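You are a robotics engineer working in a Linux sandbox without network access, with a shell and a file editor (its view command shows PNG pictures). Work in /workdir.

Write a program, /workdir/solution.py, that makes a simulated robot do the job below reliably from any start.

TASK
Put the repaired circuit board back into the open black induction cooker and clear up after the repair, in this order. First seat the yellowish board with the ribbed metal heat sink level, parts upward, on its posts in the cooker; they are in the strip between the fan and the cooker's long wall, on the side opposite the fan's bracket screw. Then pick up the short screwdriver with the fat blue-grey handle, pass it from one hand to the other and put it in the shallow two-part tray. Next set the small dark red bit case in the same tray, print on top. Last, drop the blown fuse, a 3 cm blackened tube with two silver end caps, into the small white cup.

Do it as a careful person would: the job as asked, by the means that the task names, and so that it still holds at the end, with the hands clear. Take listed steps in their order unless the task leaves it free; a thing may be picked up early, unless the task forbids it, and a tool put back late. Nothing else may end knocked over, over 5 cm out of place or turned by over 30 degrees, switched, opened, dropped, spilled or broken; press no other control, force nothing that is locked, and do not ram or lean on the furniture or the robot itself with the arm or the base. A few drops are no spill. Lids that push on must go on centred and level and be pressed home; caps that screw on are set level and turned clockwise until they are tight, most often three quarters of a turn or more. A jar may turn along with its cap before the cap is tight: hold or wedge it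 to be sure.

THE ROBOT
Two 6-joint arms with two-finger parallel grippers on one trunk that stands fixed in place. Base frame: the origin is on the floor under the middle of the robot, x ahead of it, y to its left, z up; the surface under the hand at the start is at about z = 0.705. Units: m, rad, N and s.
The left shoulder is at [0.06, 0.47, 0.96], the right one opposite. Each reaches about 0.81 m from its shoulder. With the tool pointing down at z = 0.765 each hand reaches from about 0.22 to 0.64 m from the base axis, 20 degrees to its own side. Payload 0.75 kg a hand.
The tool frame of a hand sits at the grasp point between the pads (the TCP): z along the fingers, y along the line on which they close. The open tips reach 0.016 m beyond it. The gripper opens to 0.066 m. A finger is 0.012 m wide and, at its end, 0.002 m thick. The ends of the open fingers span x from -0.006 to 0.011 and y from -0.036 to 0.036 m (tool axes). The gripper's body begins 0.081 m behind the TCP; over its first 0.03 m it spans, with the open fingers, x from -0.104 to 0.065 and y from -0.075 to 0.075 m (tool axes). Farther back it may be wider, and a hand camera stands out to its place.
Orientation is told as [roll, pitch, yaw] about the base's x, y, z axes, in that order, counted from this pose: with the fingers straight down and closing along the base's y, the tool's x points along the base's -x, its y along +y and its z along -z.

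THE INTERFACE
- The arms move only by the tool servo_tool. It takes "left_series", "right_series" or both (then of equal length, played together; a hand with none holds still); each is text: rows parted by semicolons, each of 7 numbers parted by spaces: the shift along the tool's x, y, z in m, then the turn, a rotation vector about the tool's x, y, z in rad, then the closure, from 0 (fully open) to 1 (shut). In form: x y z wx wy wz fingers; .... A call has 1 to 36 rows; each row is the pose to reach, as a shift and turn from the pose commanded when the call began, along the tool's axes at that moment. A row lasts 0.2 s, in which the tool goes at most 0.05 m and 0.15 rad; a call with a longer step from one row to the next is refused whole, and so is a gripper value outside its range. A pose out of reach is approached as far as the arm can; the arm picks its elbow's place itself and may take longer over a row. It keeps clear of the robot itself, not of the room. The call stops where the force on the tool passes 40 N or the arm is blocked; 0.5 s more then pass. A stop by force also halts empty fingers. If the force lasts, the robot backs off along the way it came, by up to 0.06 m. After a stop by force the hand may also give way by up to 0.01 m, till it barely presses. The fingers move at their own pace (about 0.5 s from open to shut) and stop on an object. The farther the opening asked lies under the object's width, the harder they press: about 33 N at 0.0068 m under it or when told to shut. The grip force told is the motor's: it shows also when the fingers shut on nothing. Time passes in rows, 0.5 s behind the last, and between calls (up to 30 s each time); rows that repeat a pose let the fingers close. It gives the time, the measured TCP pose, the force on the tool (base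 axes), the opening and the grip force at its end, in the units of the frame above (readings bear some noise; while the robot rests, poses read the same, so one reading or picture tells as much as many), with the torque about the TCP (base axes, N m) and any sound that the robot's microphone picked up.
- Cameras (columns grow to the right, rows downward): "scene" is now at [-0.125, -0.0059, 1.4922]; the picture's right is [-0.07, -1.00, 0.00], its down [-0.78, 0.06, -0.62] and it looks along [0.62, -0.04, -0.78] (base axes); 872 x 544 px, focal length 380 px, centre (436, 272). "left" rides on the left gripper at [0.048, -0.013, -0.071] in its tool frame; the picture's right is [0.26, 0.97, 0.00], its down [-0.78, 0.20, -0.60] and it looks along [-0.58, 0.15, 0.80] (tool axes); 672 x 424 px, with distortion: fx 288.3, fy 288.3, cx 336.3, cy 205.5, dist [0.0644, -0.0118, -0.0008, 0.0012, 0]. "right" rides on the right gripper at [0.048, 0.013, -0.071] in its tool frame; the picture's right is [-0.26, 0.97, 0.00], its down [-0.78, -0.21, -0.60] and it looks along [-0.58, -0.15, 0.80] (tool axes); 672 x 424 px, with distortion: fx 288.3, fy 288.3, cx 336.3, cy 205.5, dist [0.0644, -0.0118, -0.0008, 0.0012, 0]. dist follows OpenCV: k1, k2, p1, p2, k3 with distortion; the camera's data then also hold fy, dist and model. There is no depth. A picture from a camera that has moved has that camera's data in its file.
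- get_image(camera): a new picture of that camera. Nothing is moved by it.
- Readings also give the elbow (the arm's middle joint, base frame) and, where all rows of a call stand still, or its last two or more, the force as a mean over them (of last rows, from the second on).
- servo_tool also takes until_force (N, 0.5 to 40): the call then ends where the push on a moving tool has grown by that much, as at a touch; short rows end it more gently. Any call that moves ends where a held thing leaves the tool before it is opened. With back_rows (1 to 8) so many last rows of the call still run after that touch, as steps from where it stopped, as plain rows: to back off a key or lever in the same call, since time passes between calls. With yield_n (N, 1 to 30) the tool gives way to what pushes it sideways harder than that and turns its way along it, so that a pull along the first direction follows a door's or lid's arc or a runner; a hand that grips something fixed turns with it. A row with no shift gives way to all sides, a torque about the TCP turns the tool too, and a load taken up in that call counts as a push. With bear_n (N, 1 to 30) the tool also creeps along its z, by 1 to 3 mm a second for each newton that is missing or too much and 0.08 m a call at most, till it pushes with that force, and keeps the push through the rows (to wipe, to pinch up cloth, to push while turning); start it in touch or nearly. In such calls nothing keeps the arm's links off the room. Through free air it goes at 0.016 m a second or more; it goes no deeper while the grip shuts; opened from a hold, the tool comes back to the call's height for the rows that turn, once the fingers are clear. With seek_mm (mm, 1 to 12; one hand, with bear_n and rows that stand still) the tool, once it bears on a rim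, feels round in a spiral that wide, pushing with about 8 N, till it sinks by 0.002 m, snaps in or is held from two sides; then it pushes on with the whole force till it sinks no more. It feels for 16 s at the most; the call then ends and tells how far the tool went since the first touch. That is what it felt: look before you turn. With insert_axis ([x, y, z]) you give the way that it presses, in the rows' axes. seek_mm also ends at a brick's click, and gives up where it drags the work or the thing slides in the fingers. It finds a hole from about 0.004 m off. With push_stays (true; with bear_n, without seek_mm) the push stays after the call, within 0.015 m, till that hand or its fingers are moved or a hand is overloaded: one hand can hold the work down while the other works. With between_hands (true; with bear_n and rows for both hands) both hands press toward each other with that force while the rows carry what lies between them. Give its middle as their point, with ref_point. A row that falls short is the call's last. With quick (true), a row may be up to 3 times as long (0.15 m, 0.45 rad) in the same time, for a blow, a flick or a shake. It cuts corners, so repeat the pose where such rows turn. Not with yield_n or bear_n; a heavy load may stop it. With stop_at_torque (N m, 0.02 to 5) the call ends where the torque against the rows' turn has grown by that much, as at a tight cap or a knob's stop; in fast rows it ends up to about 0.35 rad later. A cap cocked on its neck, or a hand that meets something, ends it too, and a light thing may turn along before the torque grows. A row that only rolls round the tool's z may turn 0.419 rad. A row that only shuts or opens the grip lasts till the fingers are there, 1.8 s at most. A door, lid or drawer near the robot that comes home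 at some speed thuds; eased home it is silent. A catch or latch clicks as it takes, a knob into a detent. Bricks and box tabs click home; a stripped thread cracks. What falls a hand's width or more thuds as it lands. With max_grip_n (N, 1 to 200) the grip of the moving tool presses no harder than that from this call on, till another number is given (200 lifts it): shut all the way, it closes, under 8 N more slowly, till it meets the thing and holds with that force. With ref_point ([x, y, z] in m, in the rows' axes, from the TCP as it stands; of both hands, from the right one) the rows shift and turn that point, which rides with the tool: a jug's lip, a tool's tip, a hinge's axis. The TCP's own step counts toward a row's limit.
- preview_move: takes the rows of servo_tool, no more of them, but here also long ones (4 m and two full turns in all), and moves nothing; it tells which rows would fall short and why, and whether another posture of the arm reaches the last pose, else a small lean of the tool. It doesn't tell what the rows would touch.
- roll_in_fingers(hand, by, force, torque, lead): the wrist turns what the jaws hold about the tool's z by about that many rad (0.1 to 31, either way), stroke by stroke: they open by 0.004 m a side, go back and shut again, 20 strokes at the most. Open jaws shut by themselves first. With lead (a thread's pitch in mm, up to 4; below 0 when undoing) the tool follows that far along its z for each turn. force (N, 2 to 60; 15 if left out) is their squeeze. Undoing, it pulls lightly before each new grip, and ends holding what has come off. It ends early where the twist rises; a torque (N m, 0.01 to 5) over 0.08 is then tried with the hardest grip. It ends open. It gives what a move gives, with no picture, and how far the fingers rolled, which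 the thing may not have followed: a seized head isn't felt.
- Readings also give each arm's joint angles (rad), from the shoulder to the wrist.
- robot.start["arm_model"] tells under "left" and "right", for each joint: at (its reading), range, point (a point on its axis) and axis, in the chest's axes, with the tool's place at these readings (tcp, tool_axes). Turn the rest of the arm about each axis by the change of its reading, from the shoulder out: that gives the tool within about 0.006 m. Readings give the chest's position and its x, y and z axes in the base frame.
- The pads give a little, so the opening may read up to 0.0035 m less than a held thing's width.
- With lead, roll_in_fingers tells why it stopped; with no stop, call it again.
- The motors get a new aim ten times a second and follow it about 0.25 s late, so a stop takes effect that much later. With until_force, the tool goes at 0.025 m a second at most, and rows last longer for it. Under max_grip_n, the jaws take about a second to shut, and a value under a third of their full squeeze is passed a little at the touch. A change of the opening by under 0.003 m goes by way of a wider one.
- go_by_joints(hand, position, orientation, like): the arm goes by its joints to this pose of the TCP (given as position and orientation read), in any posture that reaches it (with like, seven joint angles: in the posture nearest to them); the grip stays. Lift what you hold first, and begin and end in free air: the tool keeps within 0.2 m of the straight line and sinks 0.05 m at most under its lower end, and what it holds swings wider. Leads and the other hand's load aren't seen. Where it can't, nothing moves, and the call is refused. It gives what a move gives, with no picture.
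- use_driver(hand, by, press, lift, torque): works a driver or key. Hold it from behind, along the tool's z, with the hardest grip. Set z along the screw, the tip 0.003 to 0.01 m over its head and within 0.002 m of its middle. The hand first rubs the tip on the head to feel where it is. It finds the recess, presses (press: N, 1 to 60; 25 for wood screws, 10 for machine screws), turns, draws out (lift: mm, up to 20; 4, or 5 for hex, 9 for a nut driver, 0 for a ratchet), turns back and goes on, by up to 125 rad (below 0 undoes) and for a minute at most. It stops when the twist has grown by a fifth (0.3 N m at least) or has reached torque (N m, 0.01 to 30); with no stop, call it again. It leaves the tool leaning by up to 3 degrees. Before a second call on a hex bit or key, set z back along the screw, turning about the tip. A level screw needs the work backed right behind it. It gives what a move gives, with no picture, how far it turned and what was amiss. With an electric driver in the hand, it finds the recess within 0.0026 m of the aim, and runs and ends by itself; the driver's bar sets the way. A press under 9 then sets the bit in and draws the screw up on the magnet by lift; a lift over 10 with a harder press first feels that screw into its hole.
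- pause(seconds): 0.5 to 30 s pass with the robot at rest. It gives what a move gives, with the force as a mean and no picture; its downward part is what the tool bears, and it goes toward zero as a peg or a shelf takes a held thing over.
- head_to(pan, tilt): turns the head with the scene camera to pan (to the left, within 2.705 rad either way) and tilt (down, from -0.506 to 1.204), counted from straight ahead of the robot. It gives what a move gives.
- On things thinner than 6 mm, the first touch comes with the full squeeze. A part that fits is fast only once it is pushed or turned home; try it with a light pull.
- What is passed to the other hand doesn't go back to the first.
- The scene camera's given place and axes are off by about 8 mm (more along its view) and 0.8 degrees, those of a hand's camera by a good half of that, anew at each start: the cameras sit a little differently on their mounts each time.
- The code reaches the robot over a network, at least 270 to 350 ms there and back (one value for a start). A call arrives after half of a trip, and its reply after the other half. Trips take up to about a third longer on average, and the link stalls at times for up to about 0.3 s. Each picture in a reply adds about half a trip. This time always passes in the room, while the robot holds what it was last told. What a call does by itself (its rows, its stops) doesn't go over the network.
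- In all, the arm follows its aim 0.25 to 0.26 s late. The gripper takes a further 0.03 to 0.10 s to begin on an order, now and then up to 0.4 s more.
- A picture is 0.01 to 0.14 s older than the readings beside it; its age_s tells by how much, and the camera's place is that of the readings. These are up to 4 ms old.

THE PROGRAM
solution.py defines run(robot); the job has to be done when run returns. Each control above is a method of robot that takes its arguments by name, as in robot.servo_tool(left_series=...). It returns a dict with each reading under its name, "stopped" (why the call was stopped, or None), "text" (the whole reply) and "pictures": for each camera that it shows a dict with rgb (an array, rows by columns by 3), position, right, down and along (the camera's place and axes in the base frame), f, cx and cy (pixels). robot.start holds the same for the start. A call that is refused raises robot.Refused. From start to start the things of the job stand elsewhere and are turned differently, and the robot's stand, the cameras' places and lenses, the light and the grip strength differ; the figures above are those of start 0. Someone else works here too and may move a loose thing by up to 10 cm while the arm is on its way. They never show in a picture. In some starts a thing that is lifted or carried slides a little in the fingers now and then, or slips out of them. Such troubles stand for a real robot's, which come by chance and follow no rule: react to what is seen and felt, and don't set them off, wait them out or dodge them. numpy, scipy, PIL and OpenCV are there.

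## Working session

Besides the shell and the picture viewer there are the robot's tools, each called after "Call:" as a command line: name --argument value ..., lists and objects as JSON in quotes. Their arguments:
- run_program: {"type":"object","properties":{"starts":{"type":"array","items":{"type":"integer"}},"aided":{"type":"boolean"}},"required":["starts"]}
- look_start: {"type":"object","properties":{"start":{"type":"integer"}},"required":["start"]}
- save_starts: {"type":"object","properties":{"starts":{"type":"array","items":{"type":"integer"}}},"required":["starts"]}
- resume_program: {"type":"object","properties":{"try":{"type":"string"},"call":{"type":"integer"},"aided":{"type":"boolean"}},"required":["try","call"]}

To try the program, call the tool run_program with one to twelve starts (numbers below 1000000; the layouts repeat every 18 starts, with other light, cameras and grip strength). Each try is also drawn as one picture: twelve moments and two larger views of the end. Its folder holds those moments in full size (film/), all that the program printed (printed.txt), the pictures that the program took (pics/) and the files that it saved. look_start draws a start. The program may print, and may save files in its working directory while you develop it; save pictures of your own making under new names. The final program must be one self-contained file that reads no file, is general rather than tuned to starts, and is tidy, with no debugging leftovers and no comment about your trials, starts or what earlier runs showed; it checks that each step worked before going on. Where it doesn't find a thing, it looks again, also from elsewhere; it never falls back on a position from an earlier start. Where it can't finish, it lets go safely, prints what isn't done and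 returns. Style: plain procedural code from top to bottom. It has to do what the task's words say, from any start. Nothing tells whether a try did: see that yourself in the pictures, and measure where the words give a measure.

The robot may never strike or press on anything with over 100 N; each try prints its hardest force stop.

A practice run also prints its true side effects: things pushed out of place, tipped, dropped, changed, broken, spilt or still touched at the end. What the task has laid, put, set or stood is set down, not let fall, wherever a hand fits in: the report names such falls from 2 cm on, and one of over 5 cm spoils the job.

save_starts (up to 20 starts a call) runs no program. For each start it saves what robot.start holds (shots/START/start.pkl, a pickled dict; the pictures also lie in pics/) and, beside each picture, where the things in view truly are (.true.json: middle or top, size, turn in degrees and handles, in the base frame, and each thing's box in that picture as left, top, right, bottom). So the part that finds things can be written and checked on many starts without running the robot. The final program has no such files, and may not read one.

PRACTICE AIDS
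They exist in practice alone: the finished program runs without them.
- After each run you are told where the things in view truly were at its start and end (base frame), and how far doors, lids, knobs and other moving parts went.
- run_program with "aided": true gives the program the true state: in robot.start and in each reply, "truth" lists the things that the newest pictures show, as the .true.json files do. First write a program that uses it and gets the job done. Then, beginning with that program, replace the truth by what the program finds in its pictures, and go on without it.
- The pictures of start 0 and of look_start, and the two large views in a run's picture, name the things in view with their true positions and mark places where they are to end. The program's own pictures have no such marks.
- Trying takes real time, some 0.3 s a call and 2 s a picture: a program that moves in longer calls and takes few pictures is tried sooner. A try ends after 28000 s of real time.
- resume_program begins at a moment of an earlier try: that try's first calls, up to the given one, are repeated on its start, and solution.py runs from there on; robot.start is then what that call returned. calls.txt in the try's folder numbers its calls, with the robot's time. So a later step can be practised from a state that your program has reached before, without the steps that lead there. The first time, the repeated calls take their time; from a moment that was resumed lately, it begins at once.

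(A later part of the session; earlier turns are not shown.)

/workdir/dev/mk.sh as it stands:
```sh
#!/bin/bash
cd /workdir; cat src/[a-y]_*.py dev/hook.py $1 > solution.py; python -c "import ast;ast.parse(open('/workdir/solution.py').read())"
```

```bash
cd /workdir; cat src/e_look.py src/f_hold.py
```

```text
# ---------------------------------------------------------------- looking for things

LIKELY = 0.3


def find_cooker(job):
    """Draw the hands back from the bench, and find cooker and lamp with the scene camera."""
    for arm in job.arms.values():
        here = where(arm)
        if here[0, 3] > 0.28 and here[2, 3] > 0.93:
            move(job, arm, placed(here, np.array([0.27, here[1, 3], here[2, 3]])), within=0.03)
        park(job, arm)
    for pan, tilt in [(0.0, 0.95), (0.15, 0.85), (-0.15, 1.05)]:
        take_reading(job, job.robot.head_to(pan=pan, tilt=tilt))
        job.scene = take_view(job)
        score, cooker = fits_near(job, COOKER, [job.scene], shift(0.45, 0.05, BOSS_HEIGHT), 0.2, swing=0.7)[0]
        if score > LIKELY:
            job.lamp = fits_near(job, LAMP, [job.scene], shift(0.7, -0.1, LAMP.level), 0.25)[0][1][:3, 3]
            return shift(*cooker[:2, 3], BOSS_HEIGHT) @ turn(z=heading(cooker[:3, 0]))
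    raise Trouble("the cooker was not found")


def get_bearings(job):
    """Find the cooker and calibrate both arms on it."""
    begin_calibration(job, find_cooker(job))
    for arm in job.arms.values():
        views = []
        for pose in survey_poses(job, arm):
            travel(job, arm, pose)
            views.append(take_view(job, arm))
        park(job, arm)
        for least_score in (14, 6):
            marks = sum(calibrate(job, view, least_score) for view in views)
        if marks < 10:
            raise Setback(f"the {arm.name} arm could not be calibrated")
    job.lamp = job.lamp + (job.cooker - job.rough_cooker)[:3, 3]
    return True


def crossing(sightings, level):
    """Where lines of sight (view, pose) meet, drawn weakly toward a height."""
    rows, targets = [[0, 0, 0.05]], [0.05 * level]
    for view, pose in sightings:
        ray = pose[:3, 3] - view.pose[:3, 3]
        across = np.eye(3) - np.outer(ray, ray) / (ray @ ray)
        rows += list(across)
        targets += list(across @ pose[:3, 3])
    return np.linalg.lstsq(rows, targets, rcond=None)[0]


def sight(job, arm, thing, place, yaws):
    """Look at a place from two sides. Returns what may be the thing: each with score, pose and the views."""
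    distance = look_distance(thing) + (0.07 if arm.load else 0)
    first = look_at(job, arm, place, distance, yaws[0])
    fits = sorted(fits_near(job, thing, [first], shift(*place), 0.12),
                  key=lambda fit: 0.7 * norm(fit[1][:3, 3] - place) - fit[0])
    guesses = [pose for score, pose in fits if score > LIKELY][:3]
    if not guesses:
        return []
    views, finds = [first, look_at(job, arm, guesses[0][:3, 3], distance, yaws[1], earlier=first)], []
    for guess in guesses:
        _, again = fits_near(job, thing, views[1:], guess, 0.03, swing=0.4)[0]
        centre = crossing(zip(views, [guess, again]), place[2])
        if abs(centre[2] - thing.level) < 0.004:
            centre[2] = thing.level
        if TABLE_HEIGHT - 0.003 < centre[2] < thing.level + 0.045:
            finds.append((*fits_near(job, thing, views, placed(guess, centre), 0.006, swing=0.2)[0], views))
    return finds


def places_to_look(job, arm, thing):
    """Where the thing may be, likeliest first."""
    if thing.name in job.last_seen:
        last = job.last_seen[thing.name][:3, 3]
        yield from [last + [x, y, 0] for x, y in [(0, 0), (0.07, 0), (0, 0.08), (-0.08, 0), (0, -0.08)]]
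    if thing in (TRAY, CASE, CUP):
        plane = shift(job.cooker[0, 3] + 0.06, job.cooker[1, 3] + 0.15 * arm.side, thing.level)
        yield from [pose[:3, 3] for _, pose in fits_near(job, thing, [job.scene], plane, 0.26)[:3]]
    for x, y in [(0, 0.09), (0.08, 0.09), (-0.06, 0), (0.06, -0.08), (-0.04, 0.28), (0.12, 0.28), (0.2, 0.05)]:
        yield np.r_[carry(job.cooker, [x, y * arm.side, 0])[:2], thing.level]


def find(job, arm, thing):
    """Look for the thing, the second time from other sides. The longer it takes, the weaker a match may be."""
    park(job, other(job, arm))
    if not arm.load and arm.closure:
        set_fingers(job, arm, FULL_OPENING)
    finds, bar = [], thing.sure
    for yaws in ([0.1, -1.3 * arm.side], [-0.8 * arm.side, 0.7 * arm.side]):
        for place in places_to_look(job, arm, thing):
            with suppress(OutOfReach):
                finds += sight(job, arm, thing, place, yaws)
            score, pose, job.views = max(finds, key=lambda found: found[0], default=(0, None, []))
            if score > bar:
                job.last_seen[thing.name], job.scores[thing.name] = pose, score
                return pose
            bar -= 0.003
    raise Trouble(f"the {thing.name} was not found")


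def confirm(job, arm, thing):
    """Look from where the hand is whether the thing is still in its place, and note that place afresh."""
    views, pose = [take_view(job, arm)], job.last_seen[thing.name]
    ground = ground_at(job, thing, pose[:3, 3])
    _, nearby = search(thing, views, pose, 0.005, [0], ground, fine_cell(thing))[0]
    fits = [judge(thing, views, start, [0.003, 0.003, 0.0001, 0.001, 0.001, 0.02], ground) for start in (pose, nearby)]
    score, pose = max(fits, key=lambda fit: fit[0])
    still_there = score > min(LIKELY, 0.6 * job.scores[thing.name])
    if still_there:
        job.last_seen[thing.name] = pose
    return still_there


# ---------------------------------------------------------------- taking hold and letting go

# What fingers must not land on, as blocks in the frames of cooker (walls, board, bosses, fan), tray and cup.
COOKER_WALLS = [(-143, -138, -186, 186, 4), (138, 143, -186, 186, 4), (-143, 143, -186, -181, 4),
                (-143, 143, 181, 186, 4), (45, 126, -157, 13, 5), (-93, 35, -74, -52, -4),
                *[(x - 7, x + 7, y - 7, y + 7, 0) for x, y, _ in MARKS[:7] * 1000],
                *[(-24 - x, -24 + x, -67 - y, -67 + y, -12) for x, y in lathe((0, 61))[1:5, :2] * 1000]]
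WALLS = {TRAY.name: [(-75, 75, -50, -48, 0), (-75, 75, 48, 50, 0),
                     *[(x - 1, x + 1, -50, 50, 0) for x in (-74, 0, 74)]],
         CUP.name: [(-27, 27, -27, 27, 0)]}
# The fingers open by this much more than a thing's width.
SLACK = 0.011


def grip_at(along, depth, lean, yaw=0.0, roll=0.0):
    """A hand pose astride a thing's x axis, with the fingertips so far below that axis."""
    tips = shift(depth * np.tan(lean), 0, -depth)
    return twist([along, 0, 0, roll, 0, 0]) @ turn(z=yaw) @ tips @ DOWN @ turn(y=-lean) @ shift(0, 0, -TIP)


def grip_width(thing, grip):
    if thing is SCREWDRIVER and grip[0, 3] > 0.014:
        return 0.009
    return 0.026 if thing is BOARD else np.ptp(thing.points @ grip[:3, 1])


def over(pose):
    """Where the hand stops to look before it goes down to a pose."""
    return raised(pose @ shift(0.008, 0, -0.04), 0.008)


def workable(job, arm, pose):
    """Whether the hand can come down to this pose from above."""
    return all(feasible(job, arm, each) for each in (pose, raised(pose, 0.03), over(pose)))


def finger_room(job, thing, grip):
    """How far the open fingers would be from walls, and the shift along their closing line that it takes."""
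    fixtures = [(job.cooker, COOKER_WALLS)] + [(job.last_seen[n], WALLS[n]) for n in WALLS if n in job.last_seen]
    hand, ways = job.last_seen[thing.name] @ grip, []
    for aside in (0, 0.004, -0.004):
        fingers = carry(hand @ shift(0, aside, 0), finger_points(grip_width(thing, grip) + SLACK))
        room = min(block_gap(frame, blocks, fingers).min() for frame, blocks in fixtures)
        ways.append((min(room, 0.003) - abs(aside) / 5, aside))
    return max(ways)


def good_grips(job, arm, thing, *choices):
    """The grips that suit the arm best and keep the fingers off walls, the very best first.

    The choices are lists of grips, the favoured list first. Places where grips were tried before lose favour.
    """
    ways = []
    for rank, grips in enumerate(choices):
        for grip in grips:
            hand = job.last_seen[thing.name] @ grip
            if workable(job, arm, hand):
                tries = sum(norm(hand[:3, 3] - place) < 0.008 for place in job.tried)
                ways.append((0.35 * rank + 0.25 * tries - 150 * finger_room(job, thing, grip)[0] + strain(arm, hand)
                             + tilt_of(hand @ DOWN)**2 + 0.02 * abs(joints_for(arm, hand)[5]), grip))
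    if not ways:
        raise OutOfReach(f"the {arm.name} hand cannot reach the {thing.name}")
    ways.sort(key=lambda way: way[0])
    return [grip for cost, grip in ways if cost < ways[0][0] + 0.3]


def take_hold(job, arm, thing, grip, resting):
    """Shut the fingers on a thing. Resting is a pose of the hand in which it could be set down."""
    set_fingers(job, arm, 0, force=18 if thing is FUSE else 200)
    width = grip_width(thing, grip)
    least = max(width - 0.007, 0.0018)
    if not least < arm.opening < width + 0.0017:
        raise Setback(f"the {arm.name} hand missed the {thing.name}")
    unroll = turn(x=np.arctan(grip[2, 1] / grip[1, 1])) if thing is SCREWDRIVER else np.eye(4)
    arm.load = Record(thing=thing, pose=inv(grip) @ unroll, least_opening=least, resting=resting)
    job.fallen = None


def pick(job, arm, thing, grip):
    """Take hold of a thing, by a grip given in its frame, after a last look from above it."""
    travel(job, arm, over(job.last_seen[thing.name] @ grip), within=0.005)
    if not confirm(job, arm, thing):
        raise Setback(f"the {thing.name} is no longer where it was")
    goal = job.last_seen[thing.name] @ grip @ shift(0, finger_room(job, thing, grip)[1], 0)
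    job.tried.append(goal[:3, 3])
    set_fingers(job, arm, grip_width(thing, grip) + SLACK)
    move(job, arm, raised(goal, 0.03), within=0.003, pace=0.012)
    move(job, arm, raised(goal, 0.011), within=0.0013, pace=0.008)
    touch_down(job, arm, goal)
    shortfall = where(arm)[2, 3] - goal[2, 3]
    if shortfall > 0.0015:
        touch_down(job, arm, raised(goal, -min(shortfall, 0.003)))
    miss = step_to(goal, where(arm))[:3] * [1, 0, 1]
    take_hold(job, arm, thing, grip @ shift(*miss), where(arm))


def carry_to(job, arm, pose, **options):
    """Bring the held thing to a pose."""
    move(job, arm, pose @ inv(arm.load.pose), **options)


def lift(job, arm, gap):
    """Go straight up until fingers and load are so far over the bench."""
    height = next((h for h in np.arange(0.005, 0.1, 0.005) if tip_gap(job, arm, raised(where(arm), h)) > gap), 0.1)
    move(job, arm, raised(where(arm), height), within=0.008, pace=0.01)


def let_go(job, arm):
    """Open the fingers a little and draw them back."""
    if arm.load:
        job.last_seen[arm.load.thing.name] = where(arm) @ arm.load.pose
    arm.load = None
    set_fingers(job, arm, arm.opening + 0.008)
    move(job, arm, where(arm) @ shift(0, 0, -0.03), pace=0.008)
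    lift(job, arm, 0.03)


def set_down(job, arm, goal):
    """Lower the hand from over the goal until its load rests, and let go."""
    move(job, arm, raised(goal, 0.028), within=0.002, pace=0.012)
    move(job, arm, raised(goal, 0.006), within=0.0015, pace=0.008)
    touch_down(job, arm, raised(goal, -0.0015))
    let_go(job, arm)


def put_back(job, arm):
    travel(job, arm, over(arm.load.resting), within=0.006)
    set_down(job, arm, raised(arm.load.resting, 0.003))


# ---------------------------------------------------------------- room in the tray

CELL = 0.001
TRAY_FLOOR = -0.019


def case_grips(*alongs):
    return [shift(0, 0, -0.008) @ grip_at(along, 0.005 * (1 - lean), lean, yaw)
            for lean, along, yaw in product(np.arange(5) * 0.12, alongs, [0, np.pi])]


def clutter(views, plane, half, background):
    """Which cells round a pose's origin differ from the colour that most background cells have."""
    grid = plane_grid(plane, half, CELL)
    odd, shown = np.zeros((2, *grid.shape[:2]))
    for view in views:
        seen, picture = visible(view, grid), tones(sample(view.image, project(view, grid)))
        if (seen & background).any():
            change = picture - np.median(picture[seen & background], axis=0)
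            odd += seen & ((change[..., 0] < -0.85) | (change[..., 1] < -0.4) | (change[..., 2] > 0.7))
            shown += seen
    return odd > 0.4 * np.maximum(shown, 1)


def room_map(free):
    """For each cell the distance to the nearest one that is not free; negative inside those."""
    inside, outside = [cv2.distanceTransform(np.uint8(cells), cv2.DIST_L2, 5) for cells in (free, ~free)]
    return (inside - outside) * CELL


def room_at(room, points):
    cells = np.clip(np.round(points[..., :2] / CELL).astype(int) + len(room) // 2, 0, len(room) - 1)
    return room[cells[..., 1], cells[..., 0]]


def survey_tray(job, arm, but=None):
    """Find the tray, and map the room between its walls and beside all but one thing in or over it."""
    tray = find(job, arm, TRAY)
    x, y, _ = np.moveaxis(abs(plane_grid(np.eye(4), 0.11, CELL)), 2, 0)
    inside = (0.0015 < x) & (x < 0.0725) & (y < 0.0475)
    taken = clutter(job.views, tray @ shift(0, 0, -0.003), 0.11, inside) & inside
    if but:
        cells = plane_grid(inv(job.last_seen[but.name]) @ tray, 0.11, CELL)
        taken &= (abs(cells) > but.points.max(0) + 0.008)[..., :2].any(2)
    taken = cv2.morphologyEx(np.uint8(taken), cv2.MORPH_OPEN, np.ones((2, 2))) > 0
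    job.tray_room = room_map(inside), room_map(~taken)


def tray_way(job, arm, thing, grips, side):
    """The best way to lay a thing in one part of the tray: its merit, its pose in the tray's frame, the grip."""
    def merits(spots, points):
        points = spots[:, None] + points
        beside = np.minimum(room_at(others, points).min(1), 0.006)
        return np.minimum(room_at(walls, points).min(1), 0.006), beside - 0.009 * (beside < 0)

    tray, (walls, others) = job.last_seen[TRAY.name], job.tray_room
    fingers = finger_points(np.ptp(thing.points[:, 1]) + 0.004)
    filled = np.concatenate([thing.points * [share, 1, 0] for share in np.linspace(0, 1, 9)])
    footprint = np.unique(np.round(filled / 0.002), axis=0) * 0.002
    spots = box(side * np.arange(17, 58, 2), np.arange(-24, 25, 2), [0])
    rolls = np.arange(-4, 5) * 0.15 if thing is SCREWDRIVER else [0]
    ways = []
    for yaw in np.arange(36) * np.pi / 18:
        body = np.array(merits(spots, carry(turn(z=yaw), footprint)))
        best = [k for k in np.argsort(-2 * body[0] - body[1] - room_at(walls, spots) / 50)[:80] if body[0, k] > 0]
        for grip, roll, pitch in product(grips, rolls, [0, 0.15, -0.15]) if best else ():
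            pose = turn(z=yaw) @ turn(y=pitch) @ turn(x=roll)
            ends = carry(pose @ grip, fingers)
            height = TRAY_FLOOR - min(carry(pose, thing.points)[:, 2].min(), ends[:, 2].min() - 0.001)
            from_walls, from_others = np.minimum(body[:, best], merits(spots[best], ends[ends[:, 2] + height < 0.004]))
            merit = 2 * from_walls + 4 * np.minimum(from_walls - 0.003, 0) + from_others
            merit -= 0.012 * tilt_of(pose @ grip @ DOWN)**2 + 0.008 * roll**2
            pose = shift(*spots[best][merit.argmax(), :2], height) @ pose
            gap = min(lamp_gap(job, raised(tray @ pose @ grip, 0.04)), 0.045)
            ways.append((merit.max() + 0.06 * gap - 0.03 * abs(pitch), pose, grip))
    ways.sort(key=lambda way: -way[0])
    return next((way for way in ways if workable(job, arm, tray @ way[1] @ way[2])), (-1, None, None))


def tray_place(job, arm, thing, grips):
    """Where in the tray to lay a thing, and by which grip; the screwdriver leaves a part for the case."""
    ways = []
    for side in (1, -1):
        merit, place, grip = tray_way(job, arm, thing, grips, side)
        if thing is SCREWDRIVER:
            merit += 1.5 * max(tray_way(job, arm, CASE, case_grips(0)[:6], -side)[0], -0.1)
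        ways.append((merit, place, grip))
    _, place, grip = max(ways, key=lambda way: way[0])
    if place is None:
        raise OutOfReach(f"the {arm.name} hand cannot reach the tray")
    return place, grip


def lay_in_tray(job, arm):
    """Set the held thing down in the tray, which is sought again if it has been moved."""
    place, grip = tray_place(job, arm, arm.load.thing, [inv(arm.load.pose)])
    travel(job, arm, over(job.last_seen[TRAY.name] @ place @ grip), within=0.006)
    if confirm(job, arm, TRAY):
        set_down(job, arm, job.last_seen[TRAY.name] @ place @ grip)
    else:
        survey_tray(job, arm)


def rests_in_tray(job, thing):
    """Whether the thing, as last seen, lies flat on the tray's floor."""
    pose = job.last_seen[thing.name]
    if not in_tray(job, pose[:3, 3]):
        return False
    x, y, z = carry(inv(job.last_seen[TRAY.name]) @ pose, thing.points).T
    return abs(x).max() < 0.077 and abs(y).max() < 0.052 and (z.max() + z.min()) / 2 < -0.0035
```

```bash
cd /workdir; cat src/g_steps.py src/h_run.py; cat dev/hook.py; cat dev/rep.py
```

```text
# ---------------------------------------------------------------- the steps
# A step returns True once it sees its thing in place. Otherwise it has one go at it, from where things stand.

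# The board on its posts, in the cooker's frame, with the heat sink toward the fan's end.
SEAT = shift(0.0855, -0.072, -0.0184) @ turn(z=-np.pi / 2)
# Where the screwdriver can be held, along its axis.
BUTT, HANDLE, NECK, SHANK = -0.023, -0.018, 0.006, 0.023


def fell(job, thing):
    """Whether a thing got to its place by a fall; then it is taken up once more and set down."""
    fallen, job.fallen = job.fallen, None
    return fallen is thing


def board_grip(job, pose, seat):
    """An arm and a grip on the middle capacitor that serve both where the board is and on its posts."""
    ways = []
    for lean, arm in product(np.arange(0.1, 0.8, 0.05), job.arms.values()):
        grip = shift(0.0276, -0.017, 0.012 + 0.005 * lean) @ grip_at(0, 0, lean, np.pi / 2)
        if workable(job, arm, pose @ grip) and workable(job, arm, seat @ grip):
            ways.append((lean + strain(arm, pose @ grip) + strain(arm, seat @ grip), arm, grip))
    if not ways:
        raise OutOfReach("the board is out of reach")
    return min(ways, key=lambda way: way[0])[1:]


def feel_board(job, arm):
    """Measure how the board lies in the hand, where it may have slid down or tipped."""
    take_reading(job, job.robot.pause(seconds=0.5))
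    check_loads(job)
    views, hand, fits = [take_view(job, arm, of_load=True)], where(arm), []
    for sink, tip in product([0, 0.005], [0, -0.14, 0.14]):
        start = raised(hand @ turn(y=tip), -sink) @ arm.load.pose
        score, pose = judge(BOARD, views, start, [0.001, 0.003, 0.003, 0.01 + abs(tip) / 2, 0.015, 0.015], DARK)
        fits.append((score - 4 * sink - 0.8 * abs(step_to(hand @ arm.load.pose, pose)[3]), pose))
    score, pose = max(fits, key=lambda fit: fit[0])
    if score > LIKELY:
        arm.load.pose = inv(hand) @ pose


def seat_board(job):
    arm = job.board_arm
    if not arm.load:
        pose = find(job, arm, BOARD)
        if not sum(calibrate(job, view) for view in job.views):
            get_bearings(job)
            pose = find(job, arm, BOARD)
        job.seated = (abs(step_to(job.cooker @ SEAT, pose)) < [0.005, 0.005, 0.003, 0.04, 0.025, 0.05]).all()
        if not fell(job, BOARD) and job.seated:
            return True
        arm, grip = board_grip(job, pose, job.cooker @ SEAT)
        job.board_arm = arm
        park(job, other(job, arm))
        pick(job, arm, BOARD, grip)
    seat, pose = job.cooker @ SEAT, where(arm) @ arm.load.pose
    carry_to(job, arm, raised(pose, max(seat[2, 3] + 0.05 - pose[2, 3], 0.01)), pace=0.01)
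    for height, within in [(0.05, 0.003), (0.036, 0.0015), (0.02, 0.0012), (0.006, 0.0012)]:
        carry_to(job, arm, raised(seat, height), within=within, pace=0.008)
        feel_board(job, arm)
    touch_down(job, arm, raised(seat, -0.002) @ inv(arm.load.pose))
    let_go(job, arm)
    return False


def pick_screwdriver(job, arm, alongs, yaws):
    """At the cooker's end wall a cable may lie over its butt, so there it is first drawn forward."""
    choices = [[grip_at(along, 0.0075 - 0.008 * abs(roll), lean, yaw, roll)
                for lean, yaw, roll in product(np.arange(-2, 4) * 0.15, yaws, np.arange(-3, 4) * 0.15)]
               for along in alongs]
    pick(job, arm, SCREWDRIVER, good_grips(job, arm, SCREWDRIVER, *choices)[0])
    butt = where(arm) @ arm.load.pose @ shift(-0.044, 0, 0)
    if 0.155 < carry(inv(job.cooker), butt[:3, 3])[1] < 0.19:
        for ahead in (0.004, 0.024):
            carry_to(job, arm, butt @ turn(y=-0.2) @ shift(0.044 + ahead, 0, 0), pace=0.006)
    lift(job, arm, 0.025)


def handover_pose(job, grip):
    """Where the screwdriver is passed on: the left hand's pose, and the right one's for this grip."""
    left, right = job.arms["left"], job.arms["right"]
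    for z, yaw, ahead in product([0.81, 0.825, 0.85], [0.15, 0.35, -0.05, 0.55], [0, -0.04, 0.04]):
        pose = shift(max(job.cooker[0, 3] - 0.07, 0.37) + ahead, 0.02, z) @ turn(z=yaw)
        giver, taker = pose @ turn(x=-1.15) @ inv(left.load.pose), pose @ turn(x=1.15) @ grip
        if all(feasible(job, arm, hand @ shift(0, 0, -back), margin=0.03)
               for arm, hand in ((left, giver), (right, taker)) for back in (0, 0.08)):
            return giver, taker
    raise OutOfReach("the hands cannot meet")


def hand_over(job, place, grip):
    """Pass the screwdriver to the right hand, which takes it by this grip to lay it at this place in the tray."""
    left, right = job.arms["left"], job.arms["right"]
    giver, taker = handover_pose(job, grip)
    set_fingers(job, right, 0.045)
    travel(job, right, taker @ shift(0, 0, -0.09))
    travel(job, left, giver, within=0.004)
    taker = where(left) @ left.load.pose @ turn(x=2.3) @ grip
    try:
        move(job, right, taker @ shift(0, 0, -0.04), within=0.004, pace=0.012)
        move(job, right, taker, within=0.0015, pace=0.01)
        take_hold(job, right, SCREWDRIVER, grip, job.last_seen[TRAY.name] @ place @ grip)
    except Setback:
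        set_fingers(job, right, 0.045)
        move(job, right, taker @ shift(0, 0, -0.09), within=0.02)
        if left.load:
            put_back(job, left)
        raise
    job.passed, left.load = True, None
    set_fingers(job, left, 0.036)
    move(job, left, where(left) @ shift(0, 0, -0.09), within=0.02, pace=0.015)


def stow_screwdriver(job):
    left, right = job.arms["left"], job.arms["right"]
    if not job.passed:
        if not left.load:
            survey_tray(job, right)
            job.plan = tray_place(job, right, SCREWDRIVER, [grip_at(BUTT, 0.009, 0.15 * k) for k in range(4)])
            find(job, left, SCREWDRIVER)
            pick_screwdriver(job, left, [NECK, SHANK], [0])
        hand_over(job, *job.plan)
    elif not right.load:
        find(job, right, SCREWDRIVER)
        if not fell(job, SCREWDRIVER) and rests_in_tray(job, SCREWDRIVER):
            return True
        survey_tray(job, right, but=SCREWDRIVER)
        pick_screwdriver(job, right, [HANDLE, NECK, SHANK], [0, np.pi])
    lay_in_tray(job, right)
    return False


def shows_print(job):
    """Whether the last views of the case show pale letters along the middle of its top."""
    points = carry(job.last_seen[CASE.name], box(np.arange(-15, 15, 0.5), np.arange(-4, 4, 0.5), [0]))
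    for view in job.views:
        greens = sample(np.log(view.image[..., 1] + 18), project(view, points)[None])[0][visible(view, points)]
        if len(greens) > 300 and np.percentile(greens, 90) - np.percentile(greens, 25) > 0.25:
            return True
    return False


def stow_case(job):
    arm = job.arms["right"]
    if not arm.load:
        find(job, arm, CASE)
        if not fell(job, CASE) and rests_in_tray(job, CASE):
            if not shows_print(job):
                raise Trouble("the case lies in the tray, but its print does not show")
            return True
        survey_tray(job, arm, but=CASE)
        _, grip = tray_place(job, arm, CASE, good_grips(job, arm, CASE, case_grips(0), case_grips(-0.02, 0.02)))
        pick(job, arm, CASE, grip)
        lift(job, arm, 0.014)
    lay_in_tray(job, arm)
    return False


def cup_pose(job, arm):
    """A hand pose that holds the fuse level with the cup's rim, with fuse and fingers both clear of it."""
    middle, ways = job.last_seen[CUP.name][:3, 3], []
    for yaw, forward, sideways in product(np.arange(-6, 3) * 0.3, np.arange(9) * 0.1, [0, 0.15, 0.3]):
        axes = hand_axes(yaw * arm.side, forward, sideways * arm.side)
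        pose = placed(axes, middle - carry(axes, arm.load.pose[:3, 3]) * [0.4, 0.4, 1])
        if workable(job, arm, pose):
            ways.append((forward**2 + 2 * sideways**2 + strain(arm, raised(pose, 0.03)) + 0.03 * abs(yaw + 1)
                         + 20 * max(0.035 - hand_gap(job, pose), 0), pose))
    if not ways:
        raise OutOfReach("the cup is out of reach")
    return min(ways, key=lambda way: way[0])[1]


def shows_contents(view, cup):
    """Whether a view shows sharp edges on the middle of the cup's floor, which has only soft shadows when empty."""
    mouth = plane_grid(shift(*cup), 0.03, CELL / 2)
    floor = mouth + (mouth - view.pose[:3, 3]) * 0.047 / (view.pose[2, 3] - cup[2])
    seen = (norm(mouth - cup, axis=2) < 0.024) & (norm((floor - cup)[..., :2], axis=2) < 0.016) & visible(view, mouth)
    shades = np.log(sample(view.image, project(view, mouth)).mean(2) + 18)
    edges = abs(cv2.GaussianBlur(shades, (0, 0), 1) - cv2.GaussianBlur(shades, (0, 0), 2))
    return (edges[seen] > 0.033).sum() > 20


def fuse_in_cup(job, arm):
    """Look for the fuse on the cup's floor in the last views, and if need be from straight above."""
    cup = job.last_seen[CUP.name][:3, 3]
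    return (any(shows_contents(view, cup) for view in job.views)
            or shows_contents(look_at(job, arm, cup, 0.17, -2.6 * arm.side, steep=True), cup))


def bin_fuse(job):
    arm = job.arms["left"]
    if not arm.load:
        find(job, arm, CUP)
        if FUSE.name in job.last_seen and fuse_in_cup(job, arm):
            return True
        slope = find(job, arm, FUSE)[2, 0]
        choices = [[grip_at(along, 0.004, lean, yaw, roll)
                    for lean, yaw, roll in product(np.arange(-2, 4) * 0.15, [0, np.pi], [0, -0.25, 0.25])]
                   for along in (0.006 * np.sign(slope) if abs(slope) > 0.12 else 0, 0.012, -0.012)]
        pick(job, arm, FUSE, good_grips(job, arm, FUSE, *choices)[0])
        lift(job, arm, 0.018)
    travel(job, arm, over(cup_pose(job, arm)), within=0.006)
    if confirm(job, arm, CUP):
        goal = cup_pose(job, arm)
        move(job, arm, raised(goal, 0.022), within=0.004, pace=0.012)
        move(job, arm, goal, within=0.004, pace=0.008)
        let_go(job, arm)
    else:
        find(job, arm, CUP)
    return False


# ---------------------------------------------------------------- the job

STEPS = [(seat_board, "seating the board"), (stow_screwdriver, "passing the screwdriver into the tray"),
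         (stow_case, "setting the bit case in the tray"), (bin_fuse, "dropping the fuse into the cup")]


def draw_back(job):
    """Take empty hands away from whatever they were at."""
    for arm in job.arms.values():
        if not arm.load and tip_gap(job, arm, where(arm)) < 0.015:
            let_go(job, arm)


def clear_hands(job):
    """Set down what the hands still hold, and take them away from the bench."""
    draw_back(job)
    for arm in job.arms.values():
        if arm.load:
            put_back(job, arm)
        park(job, arm)
    return True


def see_through(job, step, name):
    """Repeat a step until it finds its work done. Returns whether it did."""
    for _ in range(8):
        try:
            reason = "it would not stay in place"
            draw_back(job)
            if step(job):
                return True
        except Setback as setback:
            reason = setback
            print(f"A setback in {name}: {setback}.")
        except (Trouble, job.robot.Refused) as trouble:
            reason = trouble
            break
    print(f"Not done: {name}, because {reason}.")
    return False


def run(robot):
    job = set_up(robot)
    job.board_arm = job.arms["right"]
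    if see_through(job, get_bearings, "getting the bearings"):
        for step, name in STEPS:
            if not see_through(job, step, name):
                see_through(job, clear_hands, "letting go")
    else:
        print("Not done:", ", ".join(name for _, name in STEPS) + ".")
    see_through(job, clear_hands, "clearing the hands")


# ======================= dev hooks
import pickle as _pk, time as _time
DEV = Record(views=[], moves=[], truth={}, job=None, notes=[], calls=0, reads=[], t=0, was={}, inhand={})
_print, _out = print, open('dev.txt', 'w')
def print(*a): _print(*a, file=_out, flush=True)
_take_reading = take_reading
def take_reading(job, r):
    _take_reading(job, r); DEV.t = r['time']
    DEV.reads.append((r['time'], len(DEV.views), {h: (a.q.copy(), r[h + '_ft_force'], r[h + '_wrist_torque'], r[h + '_opening'], r[h + '_grasp_force']) for h, a in job.arms.items()}, r['stopped']))
    for line in r['text'].split('\n'):
        if any(w in line.lower() for w in ('sound', 'heard', 'thud', 'click')): print('  SOUND t%.0f' % DEV.t, line[:120])
def watch(job, v):
    held = {NAMES[n][0]: h for h, (n, p) in v.held.items()}
    for n, t in v.truth.items():
        if 'centre' not in t or n in ('stiff wire offcut', 'capacitor', 'relay', 'long bolt', 'bridge rectifier', 'power transistor', 'ceramic terminal'): continue
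        c = np.array(t['centre']); w = DEV.was.get(n)
        if n in held:
            a = job.arms[held[n]]; P = job.cooker @ inv(true_cooker()) @ shift(*c); name = a.load.thing.name
            mine = where(a) @ a.load.pose @ shift(0, 0, -NAMES[name][1])
            print('  held', held[n][0], name, 'v%d' % v.n, 'true-mine (tool) %.1f %.1f %.1f' % tuple((P - mine)[:3, 3] @ where(a)[:3, :3] * 1e3), 'yaw %.0f/%.0f tilt %.0f/%.0f' % (t['yaw'], np.degrees(heading(mine[:3, 0])), t['tilt'], np.degrees(tilt_of(mine))))
            DEV.was[n] = None; continue
        if w is not None and (norm(c - w[0]) > 0.0035 or abs((t.get('yaw', 0) - w[1] + 180) % 360 - 180) > 6) and 'lead' not in n and 'cord' not in n:
            print('  MOVED', n, 'v%d-%d' % (w[2], v.n), (c - w[0]).round(3), 'yaw %.0f' % (t.get('yaw', 0) - w[1]), 'tilt', t.get('tilt'))
        DEV.was[n] = (c, t.get('yaw', 0), v.n)
def _truth(r):
    for t in (r.get('truth') or []): DEV.truth[t['name']] = t
_take_view, _follow, _set_up = take_view, follow, set_up
def set_up(robot):
    DEV.job = _set_up(robot); _truth(robot.start)
    get = robot.get_image
    def get_image(**k):
        r = get(**k); _truth(r); DEV.now = {t['name']: t for t in (r.get('truth') or [])}; return r
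    try: robot.get_image = get_image
    except Exception as e: print('no hook', e)
    return DEV.job
def take_view(job, arm=None, of_load=False):
    v = _take_view(job, arm, of_load); v.load_solids = v.loads; v.t = DEV.t; v.n = len(DEV.views); v.truth = dict(getattr(DEV, 'now', {}))
    v.held = {h: (a.load.thing.name, a.load.pose.copy()) for h, a in job.arms.items() if a.load}; v.errors = {h: a.error.copy() for h, a in job.arms.items()}; v.cooker = job.cooker
    v.state = {h: (a.q.copy(), a.opening) for h, a in job.arms.items()}
    v.jpg = cv2.imencode('.jpg', np.uint8(v.image)[:, :, ::-1], [cv2.IMWRITE_JPEG_QUALITY, 98, cv2.IMWRITE_JPEG_SAMPLING_FACTOR, cv2.IMWRITE_JPEG_SAMPLING_FACTOR_444])[1]
    DEV.views.append(v)
    try: watch(job, v)
    except Exception as e: print('watch failed', repr(e))
    return v
def follow(job, arm, path, free=True):
    q = arm.q.copy(); s = _follow(job, arm, path, free)
    DEV.moves.append((arm.name, len(path), q, path[-1], arm.q.copy(), joint_angles(arm, arm.command), arm.sag.copy(), s, len(DEV.views)))
    if s: print('stop: v%d' % len(DEV.views), s[:110], arm.q.round(2))
    return s
def keep():
    vs = [{k: (x.name if k == 'arm' and x else x) for k, x in vars(v).items() if k not in ('image', 'hands')} for v in DEV.views]
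    j = DEV.job
    for a in j.arms.values(): a.load = None
    _pk.dump(dict(views=vs, moves=DEV.moves, reads=DEV.reads, truth=DEV.truth, arms=j.arms, cooker=j.cooker, lamp=j.lamp, notes=DEV.notes, last=j.last_seen, true=true_cooker()), open('log.pkl', 'wb'))
NAMES = {'board': ('cooker circuit board', -0.0117), 'screwdriver': ('stubby screwdriver', 0), 'fuse': ('blackened fuse', 0), 'bit case': ('dark red bit case', 0.008), 'tray': ('sorting tray', 0.011), 'cup': ('parts washing cup', 0.025)}
def true_cooker():
    T = DEV.truth
    if not hasattr(DEV, 'ck'):
        for n, off in [('fan bracket screw', (0.081, 0.061)), ('cooker fan rotor', (0.017, 0.068)), ('induction cooker base', (0, 0)), ('cooker circuit board', (-0.048, 0.113)), ('lamp shade', (-0.207, 0.326)), ('parts washing cup', (-0.19, -0.1))]:
            if n in T:
                c = np.array(T[n]['centre'][:2]) + off
                DEV.ck = shift(0.4026 + round((c[0] - 0.4) / 0.05) * 0.05, 0.084 + round((c[1] - 0.084) / 0.05) * 0.05, 0.735) @ turn(z=np.radians(2)); break
        else: return DEV.job.cooker
    return DEV.ck
def versus(thing, pose):
    n, dz = NAMES[thing.name]; t = getattr(DEV, 'now', {}).get(n)
    if not t or pose is None: return '[?]'
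    P = DEV.job.cooker @ inv(true_cooker()) @ shift(*t['centre']) @ turn(z=np.radians(t['yaw'])) @ shift(0, 0, dz)
    s = 360 / thing.symmetry if thing.symmetry else 1e-9
    return '[%.1f %.1f %.1f %.0f t%d]' % (*((pose - P)[:3, 3] * 1e3), (np.degrees(heading(pose[:3, 0]) - heading(P[:3, 0])) + s / 2) % s - s / 2, t['tilt'])
def mm(six): return '(%.1f %.1f %.1f|%.1f %.1f %.1f)' % (*(six[:3] * 1e3), *np.degrees(six[3:]))
_fits_near = fits_near
def fits_near(job, thing, views, plane, reach, swing=np.pi):
    F = _fits_near(job, thing, views, plane, reach, swing)
    DEV.notes.append(('fit', thing.name, [v.n for v in views], plane, reach, F, [v.pose for v in views]))
    if thing.name in NAMES and getattr(DEV, 'loud', 0): print(' fit', thing.name, [v.n for v in views], *['%.2f' % f[0] for f in F[:2]], versus(thing, F[0][1]))
    return F
"""short report of dev.txt: only what is unusual"""
import sys,glob,re,os
for d in sorted(glob.glob('/workdir/runs/%s_*'%sys.argv[1])):
    s=int(d.split('start')[1]); print('###',s,'L%d'%(s%18), open(d+'/printed.txt').read()[:300].replace('\n',' | ') if os.path.exists(d+'/printed.txt') else '')
    if not os.path.exists(d+'/dev.txt'): continue
    o=[]; last=None
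    for l in open(d+'/dev.txt'):
        l=l.rstrip(); m=re.match(r' fit (.*) \[(\d+), (\d+)\] ([\d.]+).*(\[.*\])',l)
        if m:
            sc=float(m[4]); key=m[2]
            if key!=last or sc>0.4: o.append('%s%s:%.0f'%(m[1][:2],'' if key!=last else '+',sc*100))
            last=key; continue
        if l.startswith(' fit') or l.startswith(' cooker') or l.startswith(' place'): continue
        if l.startswith('=='): o.append('|'); continue
        m=re.match(r' confirm (.*) v(\d+) ([\d.]+)',l)
        if m: o.append('c%.0f%s'%(float(m[3])*100,'FAIL@'+m[2] if 'FAILED' in l else '')); continue
        m=re.match(r' hold (.) .* v(\d+) open ([\d.]+)',l)
        if m: o.append('H%s%s'%(m[1],m[3])); continue
        m=re.match(r'  held . (.*) v(\d+) true-mine \(tool\) (\S+) (\S+) (\S+)',l)
        if m:
            if max(abs(float(x)) for x in m.groups()[2:])>3.5: o.append('(held@%s %s %s %s)'%m.groups()[1:])
            continue
        m=re.match(r' feel v(\d+) ([\d.]+) \((\S+) (\S+) (\S+)\|(\S+)',l)
        if m:
            if max(abs(float(x)) for x in m.groups()[2:])>2.5 or float(m[2])<0.42: o.append('(feel@%s %s: %s %s %s|%s)'%m.groups())
            continue
        if l.startswith(' contents'): o.append('in' if 'True' in l else 'empty'); continue
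        if l.startswith('marks'): o.append(l[l.index(' t'):].split(' real')[0]); continue
        o.append('\n   !'+l.strip()[:150]+'\n  ')
    print('  ',' '.join(o))
```

```bash
cd /workdir; dev/mk.sh dev/full.py; python dev/names.py solution.py
```

```text
unused: ['_']
long lines: [1518, 1520, 1524, 1529, 1531, 1532, 1546, 1547, 1549, 1556, 1560, 1563, 1564, 1568, 1571, 1579, 1585, 1587, 1590, 1596]
```

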